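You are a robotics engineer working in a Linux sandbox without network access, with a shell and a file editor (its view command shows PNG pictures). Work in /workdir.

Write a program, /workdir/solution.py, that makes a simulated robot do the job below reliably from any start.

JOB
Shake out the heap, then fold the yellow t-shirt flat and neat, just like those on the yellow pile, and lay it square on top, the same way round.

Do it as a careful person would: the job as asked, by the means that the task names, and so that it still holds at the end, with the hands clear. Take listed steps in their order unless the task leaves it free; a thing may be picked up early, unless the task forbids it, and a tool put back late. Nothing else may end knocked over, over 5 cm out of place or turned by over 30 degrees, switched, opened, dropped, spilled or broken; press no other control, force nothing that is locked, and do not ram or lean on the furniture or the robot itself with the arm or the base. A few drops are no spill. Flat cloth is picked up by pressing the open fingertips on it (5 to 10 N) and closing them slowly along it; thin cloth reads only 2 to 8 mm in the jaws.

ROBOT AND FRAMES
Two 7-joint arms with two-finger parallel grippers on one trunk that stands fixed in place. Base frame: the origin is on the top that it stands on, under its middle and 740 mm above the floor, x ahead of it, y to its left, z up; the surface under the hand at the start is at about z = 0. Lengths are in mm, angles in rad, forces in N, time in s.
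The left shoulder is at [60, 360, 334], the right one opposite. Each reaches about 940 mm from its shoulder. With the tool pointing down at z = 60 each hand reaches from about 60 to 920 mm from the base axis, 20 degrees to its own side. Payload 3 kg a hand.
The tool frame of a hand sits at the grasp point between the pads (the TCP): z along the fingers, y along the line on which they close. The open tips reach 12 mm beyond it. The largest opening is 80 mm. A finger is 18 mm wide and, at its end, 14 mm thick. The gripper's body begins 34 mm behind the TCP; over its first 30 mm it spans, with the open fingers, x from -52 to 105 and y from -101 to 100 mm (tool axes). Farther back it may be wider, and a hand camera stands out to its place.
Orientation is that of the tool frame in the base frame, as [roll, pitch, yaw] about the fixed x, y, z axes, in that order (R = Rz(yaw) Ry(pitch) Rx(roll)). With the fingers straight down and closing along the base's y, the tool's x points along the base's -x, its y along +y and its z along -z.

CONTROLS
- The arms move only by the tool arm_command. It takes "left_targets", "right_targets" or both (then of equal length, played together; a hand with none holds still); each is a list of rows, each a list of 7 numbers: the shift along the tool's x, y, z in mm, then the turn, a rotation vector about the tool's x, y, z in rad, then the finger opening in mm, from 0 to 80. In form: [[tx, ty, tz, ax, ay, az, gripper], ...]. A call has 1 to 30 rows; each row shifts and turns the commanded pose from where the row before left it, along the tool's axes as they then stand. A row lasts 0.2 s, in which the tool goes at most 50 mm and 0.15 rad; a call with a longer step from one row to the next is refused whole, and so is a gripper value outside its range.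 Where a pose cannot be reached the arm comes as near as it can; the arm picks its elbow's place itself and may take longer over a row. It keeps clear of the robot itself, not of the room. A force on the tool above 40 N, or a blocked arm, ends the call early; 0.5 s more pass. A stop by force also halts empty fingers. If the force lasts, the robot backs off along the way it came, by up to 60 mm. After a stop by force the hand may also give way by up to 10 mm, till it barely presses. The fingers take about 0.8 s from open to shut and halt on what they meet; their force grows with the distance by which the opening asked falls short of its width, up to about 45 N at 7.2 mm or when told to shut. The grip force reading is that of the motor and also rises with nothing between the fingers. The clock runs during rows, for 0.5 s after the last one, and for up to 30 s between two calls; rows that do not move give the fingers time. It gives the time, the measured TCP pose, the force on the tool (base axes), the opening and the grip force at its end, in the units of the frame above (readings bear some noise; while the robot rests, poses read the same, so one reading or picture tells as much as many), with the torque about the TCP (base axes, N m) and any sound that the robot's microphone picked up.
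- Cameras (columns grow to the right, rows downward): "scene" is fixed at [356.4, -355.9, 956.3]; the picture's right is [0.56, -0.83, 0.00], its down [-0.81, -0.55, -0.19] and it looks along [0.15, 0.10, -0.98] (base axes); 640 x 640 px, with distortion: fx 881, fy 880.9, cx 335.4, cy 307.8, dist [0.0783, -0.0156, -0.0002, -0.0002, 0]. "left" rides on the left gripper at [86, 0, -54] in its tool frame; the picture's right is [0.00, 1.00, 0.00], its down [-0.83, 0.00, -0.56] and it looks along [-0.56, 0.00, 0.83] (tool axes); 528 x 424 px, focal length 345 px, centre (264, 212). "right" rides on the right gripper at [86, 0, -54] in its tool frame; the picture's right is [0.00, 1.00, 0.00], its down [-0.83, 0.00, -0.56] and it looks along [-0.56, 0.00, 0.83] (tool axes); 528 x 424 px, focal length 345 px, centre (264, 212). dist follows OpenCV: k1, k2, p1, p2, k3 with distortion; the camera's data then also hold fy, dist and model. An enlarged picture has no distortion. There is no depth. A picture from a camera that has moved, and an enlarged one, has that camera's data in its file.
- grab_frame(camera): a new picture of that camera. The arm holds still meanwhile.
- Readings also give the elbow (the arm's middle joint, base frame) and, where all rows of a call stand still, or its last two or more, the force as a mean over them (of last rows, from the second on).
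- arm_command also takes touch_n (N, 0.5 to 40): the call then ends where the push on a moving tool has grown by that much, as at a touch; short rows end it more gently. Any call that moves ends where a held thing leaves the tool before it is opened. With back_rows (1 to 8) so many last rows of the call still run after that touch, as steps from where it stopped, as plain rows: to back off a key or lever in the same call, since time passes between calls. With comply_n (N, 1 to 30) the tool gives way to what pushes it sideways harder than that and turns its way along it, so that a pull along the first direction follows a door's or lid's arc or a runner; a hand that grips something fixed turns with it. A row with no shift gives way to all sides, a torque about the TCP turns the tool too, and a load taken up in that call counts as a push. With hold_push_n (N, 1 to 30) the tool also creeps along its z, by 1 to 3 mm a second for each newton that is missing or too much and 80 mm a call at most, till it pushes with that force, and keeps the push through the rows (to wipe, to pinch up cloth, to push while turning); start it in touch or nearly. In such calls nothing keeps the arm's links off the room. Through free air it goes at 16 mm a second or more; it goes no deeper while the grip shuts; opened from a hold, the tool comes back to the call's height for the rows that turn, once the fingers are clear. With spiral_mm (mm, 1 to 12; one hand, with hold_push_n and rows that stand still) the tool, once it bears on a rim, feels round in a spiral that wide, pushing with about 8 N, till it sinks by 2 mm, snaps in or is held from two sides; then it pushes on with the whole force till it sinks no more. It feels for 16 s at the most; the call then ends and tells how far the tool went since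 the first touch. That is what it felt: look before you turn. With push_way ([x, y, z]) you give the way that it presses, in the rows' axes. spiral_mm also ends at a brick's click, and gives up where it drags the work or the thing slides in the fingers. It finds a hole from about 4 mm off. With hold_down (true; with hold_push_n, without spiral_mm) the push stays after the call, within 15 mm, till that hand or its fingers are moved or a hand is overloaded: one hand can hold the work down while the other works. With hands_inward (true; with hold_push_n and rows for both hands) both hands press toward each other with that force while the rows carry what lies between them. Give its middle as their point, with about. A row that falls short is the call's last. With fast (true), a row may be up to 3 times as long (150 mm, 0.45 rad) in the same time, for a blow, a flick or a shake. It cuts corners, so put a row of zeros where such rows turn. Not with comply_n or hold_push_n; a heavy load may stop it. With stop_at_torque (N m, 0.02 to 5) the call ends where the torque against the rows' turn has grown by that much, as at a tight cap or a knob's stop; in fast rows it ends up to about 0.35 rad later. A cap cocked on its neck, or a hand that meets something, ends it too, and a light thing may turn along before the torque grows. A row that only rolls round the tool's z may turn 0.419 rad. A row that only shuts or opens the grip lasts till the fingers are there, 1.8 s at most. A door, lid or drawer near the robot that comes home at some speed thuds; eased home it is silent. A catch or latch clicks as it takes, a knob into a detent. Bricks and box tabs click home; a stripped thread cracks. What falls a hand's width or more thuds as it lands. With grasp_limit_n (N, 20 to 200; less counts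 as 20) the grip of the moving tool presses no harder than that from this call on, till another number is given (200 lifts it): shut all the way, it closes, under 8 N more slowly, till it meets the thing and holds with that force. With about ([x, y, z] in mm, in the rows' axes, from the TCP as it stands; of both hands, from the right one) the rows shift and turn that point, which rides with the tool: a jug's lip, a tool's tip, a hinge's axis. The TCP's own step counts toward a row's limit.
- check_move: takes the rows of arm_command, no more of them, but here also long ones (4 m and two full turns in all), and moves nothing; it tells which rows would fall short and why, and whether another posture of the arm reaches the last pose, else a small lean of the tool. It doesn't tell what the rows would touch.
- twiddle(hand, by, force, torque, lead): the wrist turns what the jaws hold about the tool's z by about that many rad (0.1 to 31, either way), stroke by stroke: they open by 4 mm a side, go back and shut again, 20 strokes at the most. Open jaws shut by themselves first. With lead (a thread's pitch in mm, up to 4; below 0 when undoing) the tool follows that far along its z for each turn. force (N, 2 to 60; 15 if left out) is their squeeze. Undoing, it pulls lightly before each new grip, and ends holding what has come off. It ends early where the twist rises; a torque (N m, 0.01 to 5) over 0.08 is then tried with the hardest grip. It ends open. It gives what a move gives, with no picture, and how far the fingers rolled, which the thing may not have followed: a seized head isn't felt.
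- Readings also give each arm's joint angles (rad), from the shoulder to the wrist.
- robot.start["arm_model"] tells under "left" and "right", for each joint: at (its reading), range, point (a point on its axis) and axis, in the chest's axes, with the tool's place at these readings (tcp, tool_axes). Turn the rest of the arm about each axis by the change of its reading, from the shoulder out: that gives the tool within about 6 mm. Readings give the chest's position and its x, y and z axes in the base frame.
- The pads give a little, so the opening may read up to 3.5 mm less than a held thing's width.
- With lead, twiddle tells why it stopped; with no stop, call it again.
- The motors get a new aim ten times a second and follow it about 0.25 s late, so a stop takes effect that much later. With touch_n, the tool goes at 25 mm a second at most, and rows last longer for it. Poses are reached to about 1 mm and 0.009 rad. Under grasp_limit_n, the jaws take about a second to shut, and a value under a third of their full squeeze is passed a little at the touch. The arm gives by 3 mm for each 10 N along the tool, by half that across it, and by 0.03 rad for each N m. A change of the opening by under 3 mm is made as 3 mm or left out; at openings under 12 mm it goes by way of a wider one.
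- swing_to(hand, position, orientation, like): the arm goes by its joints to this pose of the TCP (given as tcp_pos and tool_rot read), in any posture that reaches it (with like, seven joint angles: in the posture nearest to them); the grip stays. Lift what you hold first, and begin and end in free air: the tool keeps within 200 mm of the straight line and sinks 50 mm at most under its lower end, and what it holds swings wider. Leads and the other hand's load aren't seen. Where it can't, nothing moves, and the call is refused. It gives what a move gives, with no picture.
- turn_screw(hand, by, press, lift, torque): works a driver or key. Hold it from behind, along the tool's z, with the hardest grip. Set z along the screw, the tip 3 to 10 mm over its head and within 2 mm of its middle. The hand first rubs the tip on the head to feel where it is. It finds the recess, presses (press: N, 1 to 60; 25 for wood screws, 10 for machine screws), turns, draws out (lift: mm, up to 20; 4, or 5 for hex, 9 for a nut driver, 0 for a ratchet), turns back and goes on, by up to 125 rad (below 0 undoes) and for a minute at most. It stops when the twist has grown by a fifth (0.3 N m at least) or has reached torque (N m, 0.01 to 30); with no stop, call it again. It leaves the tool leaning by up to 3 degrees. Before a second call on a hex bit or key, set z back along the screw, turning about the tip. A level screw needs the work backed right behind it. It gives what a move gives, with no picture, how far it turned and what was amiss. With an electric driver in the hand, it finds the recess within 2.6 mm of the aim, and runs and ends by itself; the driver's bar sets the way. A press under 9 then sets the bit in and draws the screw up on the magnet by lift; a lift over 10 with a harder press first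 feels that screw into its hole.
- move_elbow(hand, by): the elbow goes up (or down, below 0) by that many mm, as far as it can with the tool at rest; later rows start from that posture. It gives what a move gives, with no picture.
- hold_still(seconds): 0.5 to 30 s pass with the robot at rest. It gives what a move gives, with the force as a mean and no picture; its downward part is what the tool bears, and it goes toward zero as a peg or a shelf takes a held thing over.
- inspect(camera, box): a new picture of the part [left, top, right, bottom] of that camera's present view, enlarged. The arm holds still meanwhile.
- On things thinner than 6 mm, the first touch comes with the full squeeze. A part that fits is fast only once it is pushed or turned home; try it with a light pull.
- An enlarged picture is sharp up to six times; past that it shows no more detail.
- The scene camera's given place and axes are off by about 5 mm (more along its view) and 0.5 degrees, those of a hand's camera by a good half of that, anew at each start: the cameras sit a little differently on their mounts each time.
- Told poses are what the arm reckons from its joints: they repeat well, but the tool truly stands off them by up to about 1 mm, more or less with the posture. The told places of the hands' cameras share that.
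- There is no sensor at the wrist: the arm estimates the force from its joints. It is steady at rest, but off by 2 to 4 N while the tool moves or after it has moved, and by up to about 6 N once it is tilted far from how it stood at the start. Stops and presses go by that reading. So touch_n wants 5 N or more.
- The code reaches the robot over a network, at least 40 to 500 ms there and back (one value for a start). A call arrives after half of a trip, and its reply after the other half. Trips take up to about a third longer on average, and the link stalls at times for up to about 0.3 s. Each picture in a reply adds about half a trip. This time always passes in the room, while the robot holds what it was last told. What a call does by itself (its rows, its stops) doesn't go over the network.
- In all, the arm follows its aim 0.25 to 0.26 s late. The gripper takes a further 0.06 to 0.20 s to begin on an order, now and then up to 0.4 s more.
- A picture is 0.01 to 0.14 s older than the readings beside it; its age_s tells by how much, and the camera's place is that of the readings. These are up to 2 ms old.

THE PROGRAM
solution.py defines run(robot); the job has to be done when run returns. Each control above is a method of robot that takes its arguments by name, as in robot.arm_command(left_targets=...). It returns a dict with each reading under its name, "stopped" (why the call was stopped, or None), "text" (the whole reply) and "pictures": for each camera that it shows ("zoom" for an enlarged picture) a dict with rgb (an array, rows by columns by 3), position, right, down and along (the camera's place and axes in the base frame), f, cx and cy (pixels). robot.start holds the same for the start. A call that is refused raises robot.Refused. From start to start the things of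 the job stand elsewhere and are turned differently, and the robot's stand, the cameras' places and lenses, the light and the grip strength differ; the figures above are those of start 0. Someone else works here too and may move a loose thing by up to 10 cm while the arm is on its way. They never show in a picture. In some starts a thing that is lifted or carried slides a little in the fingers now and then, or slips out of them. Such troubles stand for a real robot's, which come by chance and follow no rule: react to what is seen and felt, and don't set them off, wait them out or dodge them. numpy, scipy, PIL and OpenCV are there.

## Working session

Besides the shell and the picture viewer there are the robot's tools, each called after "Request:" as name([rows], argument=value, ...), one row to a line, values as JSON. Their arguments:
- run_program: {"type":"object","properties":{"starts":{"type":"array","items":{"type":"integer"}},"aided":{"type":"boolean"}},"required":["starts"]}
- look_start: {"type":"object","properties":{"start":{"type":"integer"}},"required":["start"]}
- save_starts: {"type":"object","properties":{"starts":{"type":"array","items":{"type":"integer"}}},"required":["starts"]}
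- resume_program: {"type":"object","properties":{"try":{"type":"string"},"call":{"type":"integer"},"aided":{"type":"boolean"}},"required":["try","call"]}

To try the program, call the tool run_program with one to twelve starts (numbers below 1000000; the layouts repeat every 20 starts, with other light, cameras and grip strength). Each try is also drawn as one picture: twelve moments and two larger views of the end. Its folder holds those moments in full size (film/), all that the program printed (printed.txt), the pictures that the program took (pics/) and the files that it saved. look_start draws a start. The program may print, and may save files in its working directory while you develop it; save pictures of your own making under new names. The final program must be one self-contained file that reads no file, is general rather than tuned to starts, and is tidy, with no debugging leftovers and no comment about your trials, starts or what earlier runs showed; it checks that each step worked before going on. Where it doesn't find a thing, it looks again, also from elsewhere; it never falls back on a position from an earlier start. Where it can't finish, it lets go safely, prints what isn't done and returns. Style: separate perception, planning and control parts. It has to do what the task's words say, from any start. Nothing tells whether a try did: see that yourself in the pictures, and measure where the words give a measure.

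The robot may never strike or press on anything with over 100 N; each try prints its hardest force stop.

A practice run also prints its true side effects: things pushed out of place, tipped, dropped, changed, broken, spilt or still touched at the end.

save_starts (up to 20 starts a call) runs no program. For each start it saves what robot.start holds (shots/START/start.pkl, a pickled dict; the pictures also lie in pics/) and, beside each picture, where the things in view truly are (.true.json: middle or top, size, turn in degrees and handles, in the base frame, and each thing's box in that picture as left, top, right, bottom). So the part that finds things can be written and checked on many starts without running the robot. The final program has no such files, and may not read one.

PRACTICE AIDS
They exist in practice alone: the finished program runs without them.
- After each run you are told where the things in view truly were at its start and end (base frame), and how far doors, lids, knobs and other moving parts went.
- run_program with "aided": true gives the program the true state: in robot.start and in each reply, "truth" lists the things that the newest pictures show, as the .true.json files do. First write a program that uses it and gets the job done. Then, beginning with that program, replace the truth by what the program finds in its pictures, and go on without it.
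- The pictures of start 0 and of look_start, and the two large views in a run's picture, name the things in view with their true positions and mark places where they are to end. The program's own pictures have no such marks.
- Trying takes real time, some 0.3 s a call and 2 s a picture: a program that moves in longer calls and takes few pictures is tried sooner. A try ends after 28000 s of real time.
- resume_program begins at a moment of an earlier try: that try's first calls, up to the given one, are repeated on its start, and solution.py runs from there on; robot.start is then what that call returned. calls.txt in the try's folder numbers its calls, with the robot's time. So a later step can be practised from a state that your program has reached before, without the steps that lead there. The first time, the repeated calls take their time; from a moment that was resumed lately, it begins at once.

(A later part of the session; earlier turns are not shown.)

Request:
run_program(starts=[12,13,14,15,16,17,18,19,1,5,7,10], aided=true)

```text
start 12: the program ran to its end; ended at 252 s after 88 calls; force stops 0; side effects: none; picture: runs/009_start12/film.png
truly, at the start (base frame, mm): yellow t-shirt middle [333.0, -354.0, 35.0], its own corners (two of the hem, then the upper outer ends) [[377.0, -362.0, 1.0], [327.0, -382.0, 2.0], [218.0, -364.0, 1.0], [373.0, -297.0, 1.0]], the middle of its top edge [304.0, -354.0, 56.0], 18% lying open; caddy leaflet middle [624.0, 35.0, 133.0], turned -90.0 degrees; checked cloth middle [545.0, -604.0, 18.0], its own corners [[558.0, -573.0, 1.0], [454.0, -569.0, 37.0], [487.0, -541.0, 25.0], [600.0, -737.0, 6.0]], 30% lying open; folded yellow t-shirt middle [181.0, -586.0, 31.0], turned -78.0 degrees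; folded yellow t-shirt middle [191.0, -574.0, 10.0], turned -80.0 degrees
truly, at the end (base frame, mm): yellow t-shirt middle [330.0, -213.0, 11.0], its own corners (two of the hem, then the upper outer ends) [[507.0, -366.0, 22.0], [412.0, -364.0, 7.0], [299.0, -87.0, 5.0], [265.0, -144.0, 29.0]], the middle of its top edge [236.0, -59.0, 2.0], 46% lying open; checked cloth middle [545.0, -604.0, 18.0], its own corners [[558.0, -573.0, 1.0], [454.0, -569.0, 37.0], [487.0, -541.0, 25.0], [600.0, -737.0, 6.0]], 30% lying open; folded yellow t-shirt middle [181.0, -586.0, 31.0], turned -78.0 degrees; folded yellow t-shirt middle [191.0, -574.0, 10.0], turned -80.0 degrees

start 13: the program ran to its end; ended at 308 s after 110 calls; force stops 0; side effects: none; picture: runs/009_start13/film.png
truly, at the start (base frame, mm): yellow t-shirt middle [333.0, -354.0, 35.0], its own corners (two of the hem, then the upper outer ends) [[377.0, -362.0, 1.0], [327.0, -382.0, 2.0], [218.0, -364.0, 1.0], [373.0, -297.0, 1.0]], the middle of its top edge [303.0, -354.0, 56.0], 18% lying open; caddy leaflet middle [624.0, 35.0, 133.0], turned -90.0 degrees; folded yellow t-shirt middle [181.0, -582.0, 31.0], turned -84.0 degrees; folded yellow t-shirt middle [192.0, -573.0, 10.0], turned -86.0 degrees; checked cloth middle [545.0, -604.0, 18.0], its own corners [[558.0, -573.0, 1.0], [454.0, -569.0, 37.0], [487.0, -541.0, 25.0], [600.0, -737.0, 6.0]], 30% lying open
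truly, at the end (base frame, mm): yellow t-shirt middle [160.0, -559.0, 70.0], its own corners (two of the hem, then the upper outer ends) [[199.0, -690.0, 40.0], [173.0, -577.0, 113.0], [175.0, -528.0, 86.0], [147.0, -564.0, 55.0]], the middle of its top edge [112.0, -614.0, 71.0], 18% lying open; checked cloth middle [545.0, -604.0, 18.0], its own corners [[558.0, -573.0, 1.0], [454.0, -569.0, 37.0], [487.0, -541.0, 25.0], [600.0, -737.0, 6.0]], 30% lying open; folded yellow t-shirt middle [181.0, -582.0, 31.0], turned -84.0 degrees; folded yellow t-shirt middle [193.0, -573.0, 10.0], turned -86.0 degrees

start 14: the program ran to its end; ended at 125 s after 45 calls; force stops 2, the hardest at 40 N; side effects: none; picture: runs/009_start14/film.png
truly, at the start (base frame, mm): yellow t-shirt middle [333.0, -354.0, 35.0], its own corners (two of the hem, then the upper outer ends) [[377.0, -362.0, 1.0], [327.0, -382.0, 2.0], [218.0, -364.0, 1.0], [373.0, -297.0, 1.0]], the middle of its top edge [304.0, -354.0, 56.0], 18% lying open; caddy leaflet middle [624.0, 35.0, 133.0], turned -90.0 degrees; checked cloth middle [545.0, -604.0, 18.0], its own corners [[558.0, -573.0, 1.0], [454.0, -569.0, 37.0], [487.0, -541.0, 25.0], [600.0, -737.0, 6.0]], 30% lying open; folded yellow t-shirt middle [102.0, -556.0, 31.0], turned -87.0 degrees; folded yellow t-shirt middle [114.0, -550.0, 10.0], turned -89.0 degrees
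truly, at the end (base frame, mm): yellow t-shirt middle [390.0, -237.0, 14.0], its own corners (two of the hem, then the upper outer ends) [[553.0, -467.0, 7.0], [445.0, -234.0, 4.0], [256.0, -42.0, 4.0], [406.0, -215.0, 1.0]], the middle of its top edge [266.0, -190.0, 4.0], 36% lying open; checked cloth middle [545.0, -604.0, 18.0], its own corners [[558.0, -573.0, 1.0], [454.0, -569.0, 37.0], [487.0, -541.0, 25.0], [600.0, -737.0, 6.0]], 30% lying open; teal caddy middle [245.0, 135.0, 13.0], turned -90.0 degrees; caddy leaflet middle [624.0, 35.0, 133.0], turned -90.0 degrees

start 15: the program ran to its end; ended at 227 s after 71 calls; force stops 0; side effects: none; picture: runs/009_start15/film.png
truly, at the start (base frame, mm): yellow t-shirt middle [311.0, -352.0, 32.0], its own corners (two of the hem, then the upper outer ends) [[316.0, -431.0, 1.0], [307.0, -359.0, 1.0], [409.0, -302.0, 1.0], [234.0, -407.0, 1.0]], the middle of its top edge [333.0, -268.0, 5.0], 20% lying open; caddy leaflet middle [624.0, 35.0, 133.0], turned -90.0 degrees; checked cloth middle [545.0, -604.0, 18.0], its own corners [[558.0, -573.0, 1.0], [454.0, -569.0, 37.0], [487.0, -541.0, 25.0], [600.0, -737.0, 6.0]], 30% lying open
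truly, at the end (base frame, mm): yellow t-shirt middle [321.0, -204.0, 14.0], its own corners (two of the hem, then the upper outer ends) [[473.0, -320.0, 17.0], [393.0, -385.0, 8.0], [285.0, -93.0, 13.0], [267.0, -159.0, 31.0]], the middle of its top edge [227.0, -128.0, 2.0], 41% lying open; oil dropper middle [75.0, 70.0, 39.0], turned -90.0 degrees; teal caddy middle [245.0, 135.0, 13.0], turned -90.0 degrees

start 16: the program ran to its end; ended at 134 s after 50 calls; force stops 0; side effects: none; picture: runs/009_start16/film.png
truly, at the start (base frame, mm): yellow t-shirt middle [333.0, -354.0, 35.0], its own corners (two of the hem, then the upper outer ends) [[377.0, -362.0, 1.0], [327.0, -382.0, 2.0], [218.0, -364.0, 1.0], [373.0, -297.0, 1.0]], the middle of its top edge [304.0, -354.0, 56.0], 18% lying open; caddy leaflet middle [624.0, 35.0, 133.0], turned -90.0 degrees; checked cloth middle [545.0, -604.0, 18.0], its own corners [[558.0, -573.0, 1.0], [454.0, -569.0, 37.0], [487.0, -541.0, 25.0], [600.0, -737.0, 6.0]], 30% lying open; folded yellow t-shirt middle [115.0, -586.0, 31.0], turned -82.0 degrees; folded yellow t-shirt middle [126.0, -576.0, 10.0], turned -84.0 degrees
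truly, at the end (base frame, mm): yellow t-shirt middle [401.0, -226.0, 14.0], its own corners (two of the hem, then the upper outer ends) [[476.0, -225.0, 2.0], [572.0, -426.0, 7.0], [298.0, -230.0, 8.0], [232.0, -137.0, 7.0]], the middle of its top edge [320.0, -66.0, 8.0], 43% lying open; teal caddy middle [245.0, 135.0, 13.0], turned -90.0 degrees; caddy leaflet middle [624.0, 35.0, 133.0], turned -90.0 degrees; checked cloth middle [545.0, -604.0, 18.0], its own corners [[558.0, -573.0, 1.0], [454.0, -569.0, 37.0], [487.0, -541.0, 25.0], [600.0, -737.0, 6.0]], 30% lying open
EXC Setback('the left hand fell short')

start 17: the program ran to its end; ended at 70 s after 28 calls; force stops 1, the hardest at 40 N; side effects: none; picture: runs/009_start17/film.png
truly, at the start (base frame, mm): yellow t-shirt middle [311.0, -352.0, 32.0], its own corners (two of the hem, then the upper outer ends) [[316.0, -431.0, 1.0], [307.0, -359.0, 1.0], [409.0, -302.0, 1.0], [234.0, -407.0, 1.0]], the middle of its top edge [333.0, -268.0, 5.0], 20% lying open; caddy leaflet middle [624.0, 35.0, 133.0], turned -90.0 degrees; checked cloth middle [545.0, -604.0, 18.0], its own corners [[558.0, -573.0, 1.0], [454.0, -569.0, 37.0], [487.0, -541.0, 25.0], [600.0, -737.0, 6.0]], 30% lying open
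truly, at the end (base frame, mm): yellow t-shirt middle [347.0, -192.0, 9.0], its own corners (two of the hem, then the upper outer ends) [[176.0, 22.0, 15.0], [358.0, -132.0, 1.0], [331.0, -436.0, 32.0], [489.0, -29.0, 1.0]], the middle of its top edge [486.0, -288.0, 2.0], 62% lying open; oil dropper middle [75.0, 70.0, 39.0], turned -90.0 degrees; needle case middle [75.0, 135.0, 35.0], turned -90.0 degrees; teal caddy middle [245.0, 135.0, 13.0], turned -90.0 degrees; nozzle tube middle [10.0, 99.0, 30.0], turned -90.0 degrees; alcohol bottle middle [75.0, 205.0, 43.0], turned -90.0 degrees; grease pot middle [10.0, 171.0, 23.0], turned -90.0 degrees; caddy leaflet middle [624.0, 35.0, 133.0], turned -90.0 degrees

start 18: the program ran to its end; ended at 141 s after 48 calls; force stops 0; side effects: none; picture: runs/009_start18/film.png
truly, at the start (base frame, mm): yellow t-shirt middle [329.0, -358.0, 32.0], its own corners (two of the hem, then the upper outer ends) [[325.0, -279.0, 1.0], [334.0, -351.0, 1.0], [231.0, -407.0, 1.0], [406.0, -303.0, 1.0]], the middle of its top edge [307.0, -442.0, 5.0], 20% lying open; caddy leaflet middle [624.0, 35.0, 133.0], turned -90.0 degrees; checked cloth middle [545.0, -604.0, 18.0], its own corners [[558.0, -573.0, 1.0], [454.0, -569.0, 37.0], [487.0, -541.0, 25.0], [600.0, -737.0, 6.0]], 30% lying open
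truly, at the end (base frame, mm): yellow t-shirt middle [448.0, -198.0, 18.0], its own corners (two of the hem, then the upper outer ends) [[521.0, -311.0, 2.0], [534.0, -412.0, 15.0], [413.0, -239.0, 44.0], [455.0, -110.0, 13.0]], the middle of its top edge [366.0, -38.0, 12.0], 32% lying open
EXC Setback('the left hand fell short')

start 19: the program ran to its end; ended at 143 s after 51 calls; force stops 0; side effects: none; picture: runs/009_start19/film.png
truly, at the start (base frame, mm): yellow t-shirt middle [333.0, -354.0, 35.0], its own corners (two of the hem, then the upper outer ends) [[377.0, -362.0, 1.0], [327.0, -382.0, 2.0], [218.0, -364.0, 1.0], [373.0, -297.0, 1.0]], the middle of its top edge [304.0, -354.0, 56.0], 18% lying open; caddy leaflet middle [624.0, 35.0, 133.0], turned -90.0 degrees; checked cloth middle [545.0, -604.0, 18.0], its own corners [[558.0, -573.0, 1.0], [454.0, -569.0, 37.0], [487.0, -541.0, 25.0], [600.0, -737.0, 6.0]], 30% lying open; teal caddy middle [245.0, 135.0, 13.0], turned -90.0 degrees; folded yellow t-shirt middle [124.0, -587.0, 31.0], turned -95.0 degrees; folded yellow t-shirt middle [134.0, -589.0, 10.0], turned -97.0 degrees
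truly, at the end (base frame, mm): yellow t-shirt middle [411.0, -240.0, 13.0], its own corners (two of the hem, then the upper outer ends) [[343.0, -28.0, 23.0], [411.0, -231.0, 4.0], [584.0, -442.0, 19.0], [239.0, -146.0, 8.0]], the middle of its top edge [474.0, -217.0, 16.0], 39% lying open; checked cloth middle [545.0, -604.0, 18.0], its own corners [[558.0, -573.0, 1.0], [454.0, -569.0, 37.0], [487.0, -541.0, 25.0], [600.0, -737.0, 6.0]], 30% lying open; caddy leaflet middle [624.0, 35.0, 133.0], turned -90.0 degrees

start 1: the program ran to its end; ended at 237 s after 82 calls; force stops 0; side effects: none; picture: runs/009_start1/film.png
truly, at the start (base frame, mm): yellow t-shirt middle [307.0, -355.0, 35.0], its own corners (two of the hem, then the upper outer ends) [[263.0, -348.0, 1.0], [313.0, -328.0, 2.0], [423.0, -345.0, 1.0], [268.0, -413.0, 1.0]], the middle of its top edge [337.0, -355.0, 56.0], 18% lying open; caddy leaflet middle [624.0, 35.0, 133.0], turned -90.0 degrees; checked cloth middle [545.0, -604.0, 18.0], its own corners [[558.0, -573.0, 1.0], [454.0, -569.0, 37.0], [487.0, -541.0, 25.0], [600.0, -737.0, 6.0]], 30% lying open; folded yellow t-shirt middle [241.0, -606.0, 31.0], turned -86.0 degrees; folded yellow t-shirt middle [254.0, -600.0, 10.0], turned -89.0 degrees
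truly, at the end (base frame, mm): yellow t-shirt middle [301.0, -188.0, 16.0], its own corners (two of the hem, then the upper outer ends) [[334.0, -146.0, 33.0], [255.0, -259.0, 33.0], [252.0, -104.0, 20.0], [317.0, -72.0, 9.0]], the middle of its top edge [247.0, -172.0, 13.0], 28% lying open; oil dropper middle [75.0, 70.0, 39.0], turned -90.0 degrees; teal caddy middle [245.0, 135.0, 13.0], turned -90.0 degrees; needle case middle [75.0, 135.0, 35.0], turned -90.0 degrees; nozzle tube middle [10.0, 99.0, 30.0], turned -90.0 degrees; alcohol bottle middle [75.0, 205.0, 43.0], turned -90.0 degrees; grease pot middle [10.0, 171.0, 23.0], turned -90.0 degrees; caddy leaflet middle [624.0, 35.0, 133.0], turned -90.0 degrees
EXC Setback('the left hand fell short')

start 5: the program ran to its end; ended at 225 s after 75 calls; force stops 0; side effects: none; picture: runs/009_start5/film.png
truly, at the start (base frame, mm): yellow t-shirt middle [307.0, -355.0, 35.0], its own corners (two of the hem, then the upper outer ends) [[263.0, -348.0, 1.0], [313.0, -328.0, 2.0], [423.0, -345.0, 1.0], [268.0, -413.0, 1.0]], the middle of its top edge [337.0, -355.0, 56.0], 18% lying open; caddy leaflet middle [624.0, 35.0, 133.0], turned -90.0 degrees; folded yellow t-shirt middle [251.0, -597.0, 31.0], turned -90.0 degrees; checked cloth middle [545.0, -604.0, 18.0], its own corners [[558.0, -573.0, 1.0], [454.0, -569.0, 37.0], [487.0, -541.0, 25.0], [600.0, -737.0, 6.0]], 30% lying open; folded yellow t-shirt middle [261.0, -594.0, 10.0], turned -93.0 degrees
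truly, at the end (base frame, mm): yellow t-shirt middle [336.0, -210.0, 15.0], its own corners (two of the hem, then the upper outer ends) [[484.0, -366.0, 9.0], [406.0, -389.0, 12.0], [295.0, -115.0, 17.0], [272.0, -136.0, 32.0]], the middle of its top edge [274.0, -117.0, 3.0], 41% lying open; folded yellow t-shirt middle [251.0, -597.0, 31.0], turned -90.0 degrees; folded yellow t-shirt middle [261.0, -594.0, 10.0], turned -93.0 degrees; checked cloth middle [545.0, -604.0, 18.0], its own corners [[558.0, -573.0, 1.0], [454.0, -569.0, 37.0], [487.0, -541.0, 25.0], [600.0, -737.0, 6.0]], 30% lying open; caddy leaflet middle [624.0, 35.0, 133.0], turned -90.0 degrees

start 7: the program ran to its end; ended at 96 s after 37 calls; force stops 1, the hardest at 40 N; side effects: none; picture: runs/009_start7/film.png
truly, at the start (base frame, mm): yellow t-shirt middle [329.0, -358.0, 32.0], its own corners (two of the hem, then the upper outer ends) [[325.0, -279.0, 1.0], [334.0, -351.0, 1.0], [231.0, -407.0, 1.0], [406.0, -303.0, 1.0]], the middle of its top edge [307.0, -442.0, 5.0], 20% lying open; caddy leaflet middle [624.0, 35.0, 133.0], turned -90.0 degrees; checked cloth middle [545.0, -604.0, 18.0], its own corners [[558.0, -573.0, 1.0], [454.0, -569.0, 37.0], [487.0, -541.0, 25.0], [600.0, -737.0, 6.0]], 30% lying open
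truly, at the end (base frame, mm): yellow t-shirt middle [336.0, -168.0, 9.0], its own corners (two of the hem, then the upper outer ends) [[482.0, -197.0, 2.0], [350.0, -442.0, 15.0], [524.0, -184.0, 1.0], [224.0, -5.0, 7.0]], the middle of its top edge [338.0, -6.0, 2.0], 57% lying open; oil dropper middle [75.0, 70.0, 39.0], turned -90.0 degrees; needle case middle [75.0, 135.0, 35.0], turned -90.0 degrees; teal caddy middle [246.0, 138.0, 13.0], turned -90.0 degrees; nozzle tube middle [10.0, 99.0, 30.0], turned -90.0 degrees; alcohol bottle middle [75.0, 205.0, 43.0], turned -90.0 degrees; grease pot middle [10.0, 171.0, 23.0], turned -90.0 degrees; caddy leaflet middle [624.0, 35.0, 133.0], turned -90.0 degrees

start 10: the program ran to its end; ended at 206 s after 73 calls; force stops 0; side effects: none; picture: runs/009_start10/film.png
truly, at the start (base frame, mm): yellow t-shirt middle [329.0, -358.0, 32.0], its own corners (two of the hem, then the upper outer ends) [[325.0, -279.0, 1.0], [334.0, -351.0, 1.0], [231.0, -407.0, 1.0], [406.0, -303.0, 1.0]], the middle of its top edge [307.0, -442.0, 5.0], 20% lying open; caddy leaflet middle [624.0, 35.0, 133.0], turned -90.0 degrees; checked cloth middle [545.0, -604.0, 18.0], its own corners [[558.0, -573.0, 1.0], [454.0, -569.0, 37.0], [487.0, -541.0, 25.0], [600.0, -737.0, 6.0]], 30% lying open
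truly, at the end (base frame, mm): yellow t-shirt middle [316.0, -183.0, 14.0], its own corners (two of the hem, then the upper outer ends) [[415.0, -382.0, 15.0], [493.0, -292.0, 5.0], [254.0, -113.0, 44.0], [307.0, -120.0, 24.0]], the middle of its top edge [265.0, -97.0, 5.0], 39% lying open; checked cloth middle [545.0, -604.0, 18.0], its own corners [[558.0, -573.0, 1.0], [454.0, -569.0, 37.0], [487.0, -541.0, 25.0], [600.0, -737.0, 6.0]], 30% lying open; caddy leaflet middle [624.0, 35.0, 133.0], turned -90.0 degrees
```

```bash
cd /workdir; ls runs | tail -30; wc -l src/*.py; cat src/a_control.py
```

```text
005_start2
006_start0
006_start1
006_start2
006_start3
007_start0
008_start0
008_start1
008_start10
008_start11
008_start2
008_start3
008_start4
008_start5
008_start6
008_start7
008_start8
008_start9
009_start1
009_start10
009_start12
009_start13
009_start14
009_start15
009_start16
009_start17
009_start18
009_start19
009_start5
009_start7
  153 src/a_control.py
   76 src/b2_shirt.py
  102 src/b_see.py
  127 src/c_plan.py
  263 src/d_job.py
   30 src/dev.py
  751 total
from itertools import islice, product

import numpy as np
import cv2
from scipy.spatial.transform import Rotation

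HANDS = ("left", "right")
SHOULDER = {"left": np.array([60.0, 360.0, 334.0]), "right": np.array([60.0, -360.0, 334.0])}
FINGERS_DOWN = np.diag([-1.0, 1.0, -1.0])


class Setback(Exception):
    """A step did not work; the hands let go and the shirt is looked at anew."""


def unit(v):
    v = np.asarray(v, float)
    return v / max(np.linalg.norm(v), 1e-9)


def heading(v):
    return float(np.degrees(np.arctan2(v[1], v[0])))


def direction(degrees):
    return np.array([np.cos(np.radians(degrees)), np.sin(np.radians(degrees))])


def left_of(v):
    return np.array([-v[1], v[0]])


def wrap(degrees, period=360.0):
    return (degrees + period / 2) % period - period / 2


def at(xy, z):
    return np.array([xy[0], xy[1], z], float)


def pose(xy, z, yaw, pitch=0.0, roll=0.0):
    """A hand's pose. With all angles 0 the fingers point down, close along y and the camera is on
    the -x side; pitch leans the fingers toward the camera's side, roll toward the hand's left."""
    return np.array([xy[0], xy[1], z, yaw, pitch, roll], float)


def tool_axes(p):
    (cy, cp, cr), (sy, sp, sr) = np.cos(np.radians(p[3:])), np.sin(np.radians(p[3:]))
    return np.array([[cy * cp, cy * sp * sr - sy * cr, cy * sp * cr + sy * sr],
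                     [sy * cp, sy * sp * sr + cy * cr, sy * sp * cr - cy * sr],
                     [-sp, cp * sr, cp * cr]]) @ FINGERS_DOWN


def table_height(p):
    """The height of the TCP at which the fingertips, leaning as in this pose, meet the bare table."""
    lean = np.radians(p[4])
    return 12.3 * np.cos(lean) + 9 * abs(np.sin(lean))


def moved(p, x=0.0, y=0.0, z=0.0):
    return p + [x, y, z, 0, 0, 0]


class Arms:
    """Moves the hands through poses and keeps their last readings."""

    def __init__(self, robot):
        self.robot = robot
        self.readings = robot.start
        self.opening = {h: 80.0 if self.width(h) > 20 else 0.0 for h in HANDS}
        self.angles = {h: np.zeros(3) for h in HANDS}
        self._read_angles()

    def _read_angles(self):
        for hand in HANDS:
            axes = Rotation.from_euler("xyz", self.readings[hand + "_tool_rot"]).as_matrix()
            angles = Rotation.from_matrix(axes @ FINGERS_DOWN).as_euler("ZYX", degrees=True)
            angles[0] = self.angles[hand][0] + wrap(angles[0] - self.angles[hand][0])
            self.angles[hand] = angles

    def width(self, hand):
        return self.readings[hand + "_gripper_width"]

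    def pose(self, hand):
        return np.array([*self.readings[hand + "_tcp_pos"], *self.angles[hand]])

    def poses(self, hands=HANDS):
        return {h: self.pose(h) for h in hands}

    def _send(self, rows, **options):
        self.readings = self.robot.arm_command(**{h + "_targets": r for h, r in rows.items()}, **options)
        for hand in rows:
            self.opening[hand] = rows[hand][-1][6]
        if self.readings["stopped"]:
            self._read_angles()
            raise Setback(self.readings["stopped"])

    def follow(self, *legs):
        """Runs legs (poses by hand, with 'speed' in mm/s, 'rows' at least and 'open' in mm) in one go."""
        hands = [h for h in HANDS if any(h in leg for leg in legs)]
        grip = {h: self.opening[h] for h in hands}
        track = {h: [self.pose(h)] for h in hands}
        grips = {h: [] for h in hands}
        for leg in legs:
            change = {h: leg[h] - track[h][-1] if h in leg else np.zeros(6) for h in hands}
            step = leg.get("speed", 240.0) * 0.2
            turn = min(24.0, max(8.0, step / 5.5))
            count = max(leg.get("rows", 1), *(int(np.ceil(max(np.linalg.norm(c[:3]) / step, np.abs(c[3:]).sum() / turn)))
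                                              for c in change.values()))
            for h in hands:
                if h in leg:
                    grip[h] = float(leg.get("open", grip[h]))
                track[h] += [track[h][-1] + change[h] * k / count for k in range(1, count + 1)]
                grips[h] += [grip[h]] * count
        for first in range(0, len(grips[hands[0]]), 30):
            self._play({h: track[h][first:first + 31] for h in hands}, {h: grips[h][first:first + 30] for h in hands})

    def _play(self, track, grips):
        rows = {h: [] for h in track}
        for h, poses in track.items():
            for a, b, grip in zip(poses, poses[1:], grips[h]):
                axes = tool_axes(a)
                spin = Rotation.from_matrix(axes.T @ tool_axes(b)).as_rotvec()
                rows[h].append([*(axes.T @ (b[:3] - a[:3])).tolist(), *spin.tolist(), grip])
            self.angles[h] = poses[-1][3:]
        every = np.vstack(list(rows.values()))
        fast = np.linalg.norm(every[:, :3], axis=1).max() > 49.5 or np.linalg.norm(every[:, 3:6], axis=1).max() > 0.149
        self._send(rows, **({"fast": True} if fast else {}))
        for h, poses in track.items():
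            turned = Rotation.from_euler("xyz", self.readings[h + "_tool_rot"]).inv() * Rotation.from_matrix(tool_axes(poses[-1]))
            if np.linalg.norm(self.pose(h)[:3] - poses[-1][:3]) > 15 or turned.magnitude() > 0.06:
                self._read_angles()
                raise Setback("the %s hand fell short" % h)

    def pinch(self, grips, push=6.0):
        """Presses the open fingertips, which stand just over these poses, on the cloth and closes them along it."""
        opening = self.opening[next(iter(grips))]
        self._send({h: [[0, 0, 0, 0, 0, 0, opening]] * 5 for h in grips}, hold_push_n=push)
        bare = [h for h in grips if self.pose(h)[2] < table_height(grips[h]) + 1.2]
        pressed = [h for h in grips if h not in bare]
        if bare:
            self._send({h: [[0, 0, -3, 0, 0, 0, opening], [0, 0, 0, 0, 0, 0, 0]] for h in bare})
        if pressed:
            self._send({h: [[0, 0, 0, 0, 0, 0, opening / 2], [0, 0, 0, 0, 0, 0, 0]] for h in pressed}, hold_push_n=push)
        self.check_hold(grips)

    def check_hold(self, hands):
        for hand in hands:
            if self.width(hand) < 1.0:
                raise Setback("nothing in the %s hand" % hand)

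    def picture(self, camera):
        return self.robot.grab_frame(camera=camera)["pictures"][camera]
```

```bash
cd /workdir; cat src/d_job.py; cat src/dev.py; cat build.sh
```

```text
LAY = Shirt(None, (430, -368), 125)
FOLD = 90.0


def shaking(leg, stroke, times):
    low = {h: moved(leg[h], z=-stroke) for h in HANDS if h in leg}
    high = {h: leg[h] for h in low}
    return [dict(low, speed=745), low, dict(high, speed=745), high] * times


class Job:
    def __init__(self, robot):
        self.arms = Arms(robot)
        self.plan = Planner()

    def view_from(self, place):
        arms = self.arms
        arms.follow(*self.plan.route(arms.poses(), dict(left=PARK, right=place), open=80), dict(right=place))
        return arms.picture("right")

    def survey(self, name=''):
        picture = self.view_from(SURVEY)
        patches = cloth_patches(picture, without=self.plan.pile.hides(picture, 4.0))
        if not patches:
            raise Setback("no shirt in view")
        cloth = max(patches, key=lambda p: p.area)
        note('look', name, 'area', cloth.area)
        return cloth

    def look_at_pile(self):
        self.plan.pile = pile = find_pile(self.view_from(pose((250, -550), 380, 0, 34)))
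        note('pile', pile.centre, pile.heading, pile.size)

    def take(self, wishes, opening=40.0, push=6.0, raised=0.0):
        arms, plan = self.arms, self.plan
        grips, _ = plan.pinches(wishes)
        note('grips', grips)
        top, *down = plan.column(grips, (TRAVEL_HEIGHT, 200, 100), speed=500)
        arms.follow(*plan.route(arms.poses(), {h: top[h] for h in grips}, open=opening), *down,
                    {h: moved(g, z=35 + raised) for h, g in grips.items()}, {h: moved(g, z=6 + raised) for h, g in grips.items()})
        arms.pinch(grips, push)
        return grips

    def let_go(self, hands, opening=30.0):
        here = self.arms.poses(hands)
        self.arms.follow(dict(here, open=opening), {h: moved(p, z=40) for h, p in here.items()},
                         self.plan.leg(**{h: moved(p, z=100) for h, p in here.items()}))

    @staticmethod
    def tip_wish(cloth, tip, inset=20):
        inward = cloth.inward(tip)
        return tip + inset * inward, heading(inward) + 90, None

    @staticmethod
    def pair_wishes(left, right):
        """Grips that close across the line between two points, the cameras outward."""
        axis = 90 + wrap(heading(left - right) - 90)
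        return dict(left=(left, axis + 90, axis - 180), right=(right, axis + 90, axis))

    def hang_and_lay(self, wish):
        arms, plan = self.arms, self.plan
        grips = self.take({"right": wish})
        top = dict(right=pose((340, -130), 640, 35, -10), speed=500)
        end = np.array([560.0, -430.0])
        way = direction(127)
        arms.follow(*plan.column(grips, (120, 240), speed=400), top, *shaking(top, 145, 2))
        start = pose(end + 500 * way, 530, 35, 0)
        arms.follow(dict(right=start, speed=300), dict(right=start, rows=2),
                    dict(right=pose(end + 40 * way, 40, 0, 0), speed=300), dict(right=pose(end, 25, 0, 0)))
        arms.check_hold(["right"])
        self.let_go(["right"], 40)

    def spread(self, wishes):
        """Lifts by two points, shakes, and lays the cloth down trailing away from the robot."""
        arms, plan = self.arms, self.plan
        grips = self.take(wishes)
        line = (grips["left"] - grips["right"])[:2]
        axis, span = 90 + wrap(heading(line) - 90), np.linalg.norm(line)
        end, out, half = np.array([268.0, -212.0]), direction(20), direction(110) * span / 2
        end -= direction(110) * max(0, span - 470) / 2
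        yaw = dict(left=np.clip(grips["left"][3] + 110 - axis, -130, 10), right=np.clip(grips["right"][3] + 110 - axis, -30, 110))

        def pair(ahead, z, **options):
            return plan.leg(pose(end + ahead * out + half, z, yaw["left"]), pose(end + ahead * out - half, z, yaw["right"]), **options)

        top = pair(150, 420)
        lifted = plan.column(grips, (100, 200), speed=350)
        arms.follow(*lifted, *plan.swing(lifted[-1], top, speed=350), *shaking(top, 120, 2))
        arms.follow(pair(280, 300), pair(280, 300, rows=2), pair(100, 127), pair(0, 30))
        arms.check_hold(HANDS)
        self.let_go(HANDS, 40)

    def side_lay(self, tip, corner):
        """Lifts the shirt by a sleeve's tip and the hem corner of that side, and lays it with that side folded in."""
        arms, plan = self.arms, self.plan
        grips = self.take(self.pair_wishes(tip, corner))
        axis = 90 + wrap(heading(tip - corner) - 90)
        twist = dict(left=np.clip(wrap(grips["left"][3] - axis + 180), -70, 45), right=np.clip(wrap(grips["right"][3] - axis), -90, 15))
        span = np.clip(np.linalg.norm(tip - corner), 285, 305)
        rise, sleeve, hem = 95.0, 142.0, 47.0
        length = np.sqrt(span ** 2 - rise ** 2)
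        note('side', twist, span)

        def pair(across, z, right_across=None, lift=rise, **options):
            return plan.leg(pose(LAY.place((13 + length, -across)), z + lift, LAY.angle - 180 + twist["left"]),
                            pose(LAY.place((13, -(across if right_across is None else right_across))), z, LAY.angle + twist["right"]), **options)

        top = pair(110, 560)
        lifted = plan.column(grips, (100, 200), speed=350)
        arms.follow(*lifted, *plan.swing(lifted[-1], top, speed=350), *shaking(top, 120, 2))
        legs = [pair(275, 430, 215), pair(275, 430, 215, rows=3), pair(265, 395, 210),
                pair(205, 360, 185), pair(130, 283), pair(20, 174), pair(-FOLD, 12 + hem + 5)]
        for a in np.radians([22, 45, 68, 84]):
            legs.append(pair(-FOLD + (sleeve - 6) * np.sin(a), 22 + (hem - 5) * np.cos(a), -FOLD + (hem - 6) * np.sin(a), rise * np.cos(a)))
        legs.append(pair(-FOLD + sleeve - 6, 22, -FOLD + hem - 6, 3))
        arms.follow(*legs[:5])
        arms.picture("left"); arms.picture("right")
        arms.follow(*legs[5:])
        arms.check_hold(HANDS)
        self.let_go(HANDS)

    def fold_over(self, wishes, hinge, across, opening=40.0, land=24):
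        """Turns what the hands pinch over a line, given by a point and the way from it to the grips."""
        arms = self.arms
        grips = self.take(wishes, opening)
        radius = {h: (grips[h][:2] - hinge) @ across for h in HANDS}
        legs = []
        for a in np.radians([25, 50, 75, 100, 125, 150, 168, 180]):
            poses = []
            for h in HANDS:
                r = radius[h] - 9 * a / np.pi
                p = grips[h].copy()
                p[:2] += across * (r * np.cos(a) - radius[h])
                p[2] += 0.85 * r * np.sin(a) + (land - 14) * a / np.pi
                p[4] *= max(0, 1 - a / 1.5)
                poses.append(p)
            legs.append(self.plan.leg(*poses))
        note('arc', [[l[h][4:] for h in HANDS] for l in legs])
        arms.follow(*legs)
        arms.check_hold(HANDS)
        self.let_go(HANDS)

    def far_side(self, shirt):
        cloth = shirt.patch
        corner = cloth.extreme(turning(shirt.angle) @ unit((-1, -1)))
        tip = cloth.extreme(turning(shirt.angle) @ unit((0.35, -1)))
        axes = turning(shirt.angle)
        return tip + axes @ (-12, 14), corner + axes @ (14, 13)

    def carry(self, packet, angle):
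        arms, plan, pile = self.arms, self.plan, self.plan.pile
        u = direction(angle)
        along = (packet.outline - packet.centre) @ u
        across = (packet.outline - packet.centre) @ left_of(u)
        middle = (across.max() + across.min()) / 2
        edge = along[abs(across - middle) < 12].max()
        back = along[abs(across - middle) < 50].min()
        note('packet', along.max() - back, across.max() - across.min(), 'edge to back', edge - back)
        opening, inset = ((60, 27), (50, 30), (70, 30))[VAR % 3]
        point = packet.centre + u * (edge - inset) + left_of(u) * middle
        grip = self.take({"right": (point, angle, angle + 90)}, opening, 8, 6)["right"]
        length = edge - inset - back
        legs = [plan.leg(right=moved(grip, *(u * length * (np.cos(a) - 1)), length * np.sin(a))) for a in np.radians([20, 45, 70, 90])]
        top = moved(legs[-1]["right"], z=110)
        w = direction(pile.heading)
        rear = pile.centre - w * 109
        yaw = pile.heading - 90
        arms.follow(*legs, dict(right=top), dict(right=pose((400, -330), top[2], yaw + 60)), dict(right=pose((400, -480), top[2], yaw, 0, -30)))
        arms.picture("right"); arms.picture("scene")

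        def over(ahead, z, roll, lean=0.0, **options):
            angles = Rotation.from_euler("ZXY", [yaw, roll, lean], degrees=True).as_euler("ZYX", degrees=True)
            return dict(right=pose(rear + w * ahead, pile.top + z, *angles), **options)

        lean = 0
        legs = [over(170, length + 60, -70, lean), over(22, length + 25, -80, lean), over(22, length + 25, -80, lean, rows=4),
                over(25, length - 15, -80, lean), over(70, 0.78 * length, -76, lean, speed=150), over(0.65 * length, 0.6 * length, -58, lean, speed=150),
                over(0.9 * length, 0.33 * length, -45, speed=150), over(length + 5, 22, -43, speed=100)]
        note('lay', [l['right'][3:] for l in legs], [plan.clearance(l['right']) for l in legs])
        arms.follow(*legs)
        arms.picture("right")
        arms.check_hold(["right"])
        here = arms.pose("right")
        arms.follow(dict(right=here, open=20), dict(right=moved(here, *(w * 50), 45), speed=150), dict(right=moved(here, *(w * 70), 150)))

    def run(self):
        arms = self.arms
        global VAR
        VAR = int(abs(arms.pose('left')[0]) * 10) % 3
        note('variant', VAR)
        arms.follow(dict({h: moved(arms.pose(h), z=max(0, 370 - arms.pose(h)[2])) for h in HANDS}, speed=500))
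        self.look_at_pile()
        for attempt in range(2):
            try:
                return self.attempt()
            except Setback as e:
                note('SETBACK', str(e)[:120])
                self.let_go(HANDS, 40)

    def attempt(self):
        cloth = self.survey('heap')
        hull = cv2.convexHull(cloth.outline.astype("f4"))[:, 0]
        def merit(p):
            try:
                return cloth.fill(p) * 200 + self.plan.pinches({"right": self.tip_wish(cloth, p)})[1] * 0.5
            except Setback:
                return np.inf
        tip = min(cv2.approxPolyDP(hull[:, None], 6, True)[:, 0], key=merit)
        for k in range(3):
            self.hang_and_lay(self.tip_wish(cloth, tip))
            cloth = self.survey('cone')
            apex = cloth.extreme(direction(-55))
            tip = cloth.farthest_from(apex)
            length = np.linalg.norm(tip - apex)
            note('length', length, apex, tip)
            if length > 450:
                break
        self.spread({"left": self.tip_wish(cloth, tip), "right": self.tip_wish(cloth, apex)})
        cloth = self.survey('diag')
        ends = [cloth.extreme(direction(a)) for a in (110, -70)]
        third = cloth.extreme(direction(20))
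        corner = min(ends, key=lambda p: np.linalg.norm(p - third))
        note('third', third, ends, np.linalg.norm(corner - third))
        if not 270 < np.linalg.norm(corner - third) < 370:
            raise Setback('no side')
        pair = third + 19 * cloth.inward(third), corner + 22 * cloth.inward(corner)
        for k in range(4):
            self.side_lay(*pair)
            cloth = self.survey('side')
            shirt = Shirt(cloth, LAY.origin, LAY.angle).settle().settle()
            face_up = (red(cloth.view) & (cloth.mask > 0)).sum() > 500
            far = Pattern.POINTS[:, 1] < 0
            note('fit', shirt.origin, shirt.angle, shirt.fit.sum() * 6, shirt.fit[far].mean(), 'face up', face_up)
            if shirt.fit[far].mean() < 0.35:
                raise Setback('not flat')
            pair = self.far_side(shirt)
            if not face_up and (k or shirt.fit[far].mean() > 0.7):
                break
        rim = shirt.local(cloth.outline)
        near = [rim[abs(rim[:, 0] - a) < 15, 1].max() for a in (40, 120, 200, 280, 350)]
        note('near edge', near)
        line = np.clip(np.mean(near) - 182 + 3, -100, -75)
        self.fold_over(self.pair_wishes(*pair), shirt.place((0, line)), direction(shirt.angle - 90))
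        cloth = self.survey('strip')
        rim = shirt.local(cloth.outline)
        note('strip', [(rim[abs(rim[:, 0] - a) < 15, 1].min(), rim[abs(rim[:, 0] - a) < 15, 1].max()) for a in (40, 120, 200, 280, 350)], rim[:, 0].min(), rim[:, 0].max())
        axes = turning(shirt.angle)
        far_corner = cloth.extreme(axes @ (-1, -1)) + axes @ (14, 18)
        near_corner = cloth.extreme(axes @ (-1, 1)) + axes @ (14, -18)
        top, bottom = rim[:, 0].max(), rim[abs(rim[:, 1]) < 50, 0].min()
        self.fold_over(self.pair_wishes(far_corner, near_corner), shirt.place((top - 213, 0)), -direction(shirt.angle), land=28)
        packet = self.survey('packet')
        self.look_at_pile()
        self.carry(packet, shirt.angle)
        self.view_from(pose((250, -550), 380, 0, 34))
        self.arms.follow(dict(right=pose((430, -550), 200, 0, 25), speed=400, open=80), dict(left=PARK))
        self.arms.picture("right")


def run(robot):
    Job(robot).run()


import time as _t, json as _j, traceback as _tb
_log=open('log.txt','w')
def _f(x):
    if isinstance(x,dict): return '{'+' '.join(f'{k}:{_f(v)}' for k,v in x.items())+'}'
    if isinstance(x,(list,tuple,np.ndarray)): return '['+' '.join(_f(v) for v in x)+']'
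    if isinstance(x,(float,np.floating)): return '%.0f'%x if abs(x)>=20 else '%.2f'%x
    return str(x)
def note(*a):
    _log.write(' '.join(_f(x) for x in a)+'\n'); _log.flush()
class _Spy:
    def __init__(s,r): s._r=r; s.start=r.start; s.Refused=r.Refused; s.n=0; s.t0=_t.time()
    def __getattr__(s,name):
        def call(**kw):
            r=getattr(s._r,name)(**kw); s.n+=1
            if 'left_tcp_pos' in r:
                hs=[h for h in HANDS if h+'_targets' in kw] or HANDS
                note(' #%d t=%.1f/%d'%(s.n,r['t'],_t.time()-s.t0),'PUSH' if 'hold_push_n' in kw else '',*[f"{h[0]}{_f(r[h+'_tcp_pos'])} w{r[h+'_gripper_width']} F{np.round(r[h+'_ft_force']).astype(int).tolist()} q3={r[h+'_joint angles'][2]:.1f}" for h in hs],(r['stopped'] or '')[:110],*[l[:200] for l in r['text'].split('\n') if 'out of reach' in l or 'sound' in l or 'heard' in l])
            elif 'truth' in r:
                T=r['truth']; T=T['things'] if isinstance(T,dict) else T
                for t in T:
                    if t['name']=='yellow t-shirt': note(' #%d TRUE'%s.n,kw.get('camera'),t.get('own_corners'),t.get('neck'),t.get('lies_open'),t.get('top_z'),'box',t.get('corners'))
            return r
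        return call
_run=run
def run(robot):
    try: _run(_Spy(robot))
    except Exception as e:
        note('EXC',_tb.format_exc()[-600:]); print('EXC',repr(e)[:150])
cd /workdir; cat src/a_control.py src/b_see.py src/b2_shirt.py src/c_plan.py src/d_job.py $1 src/dev.py > solution.py
```

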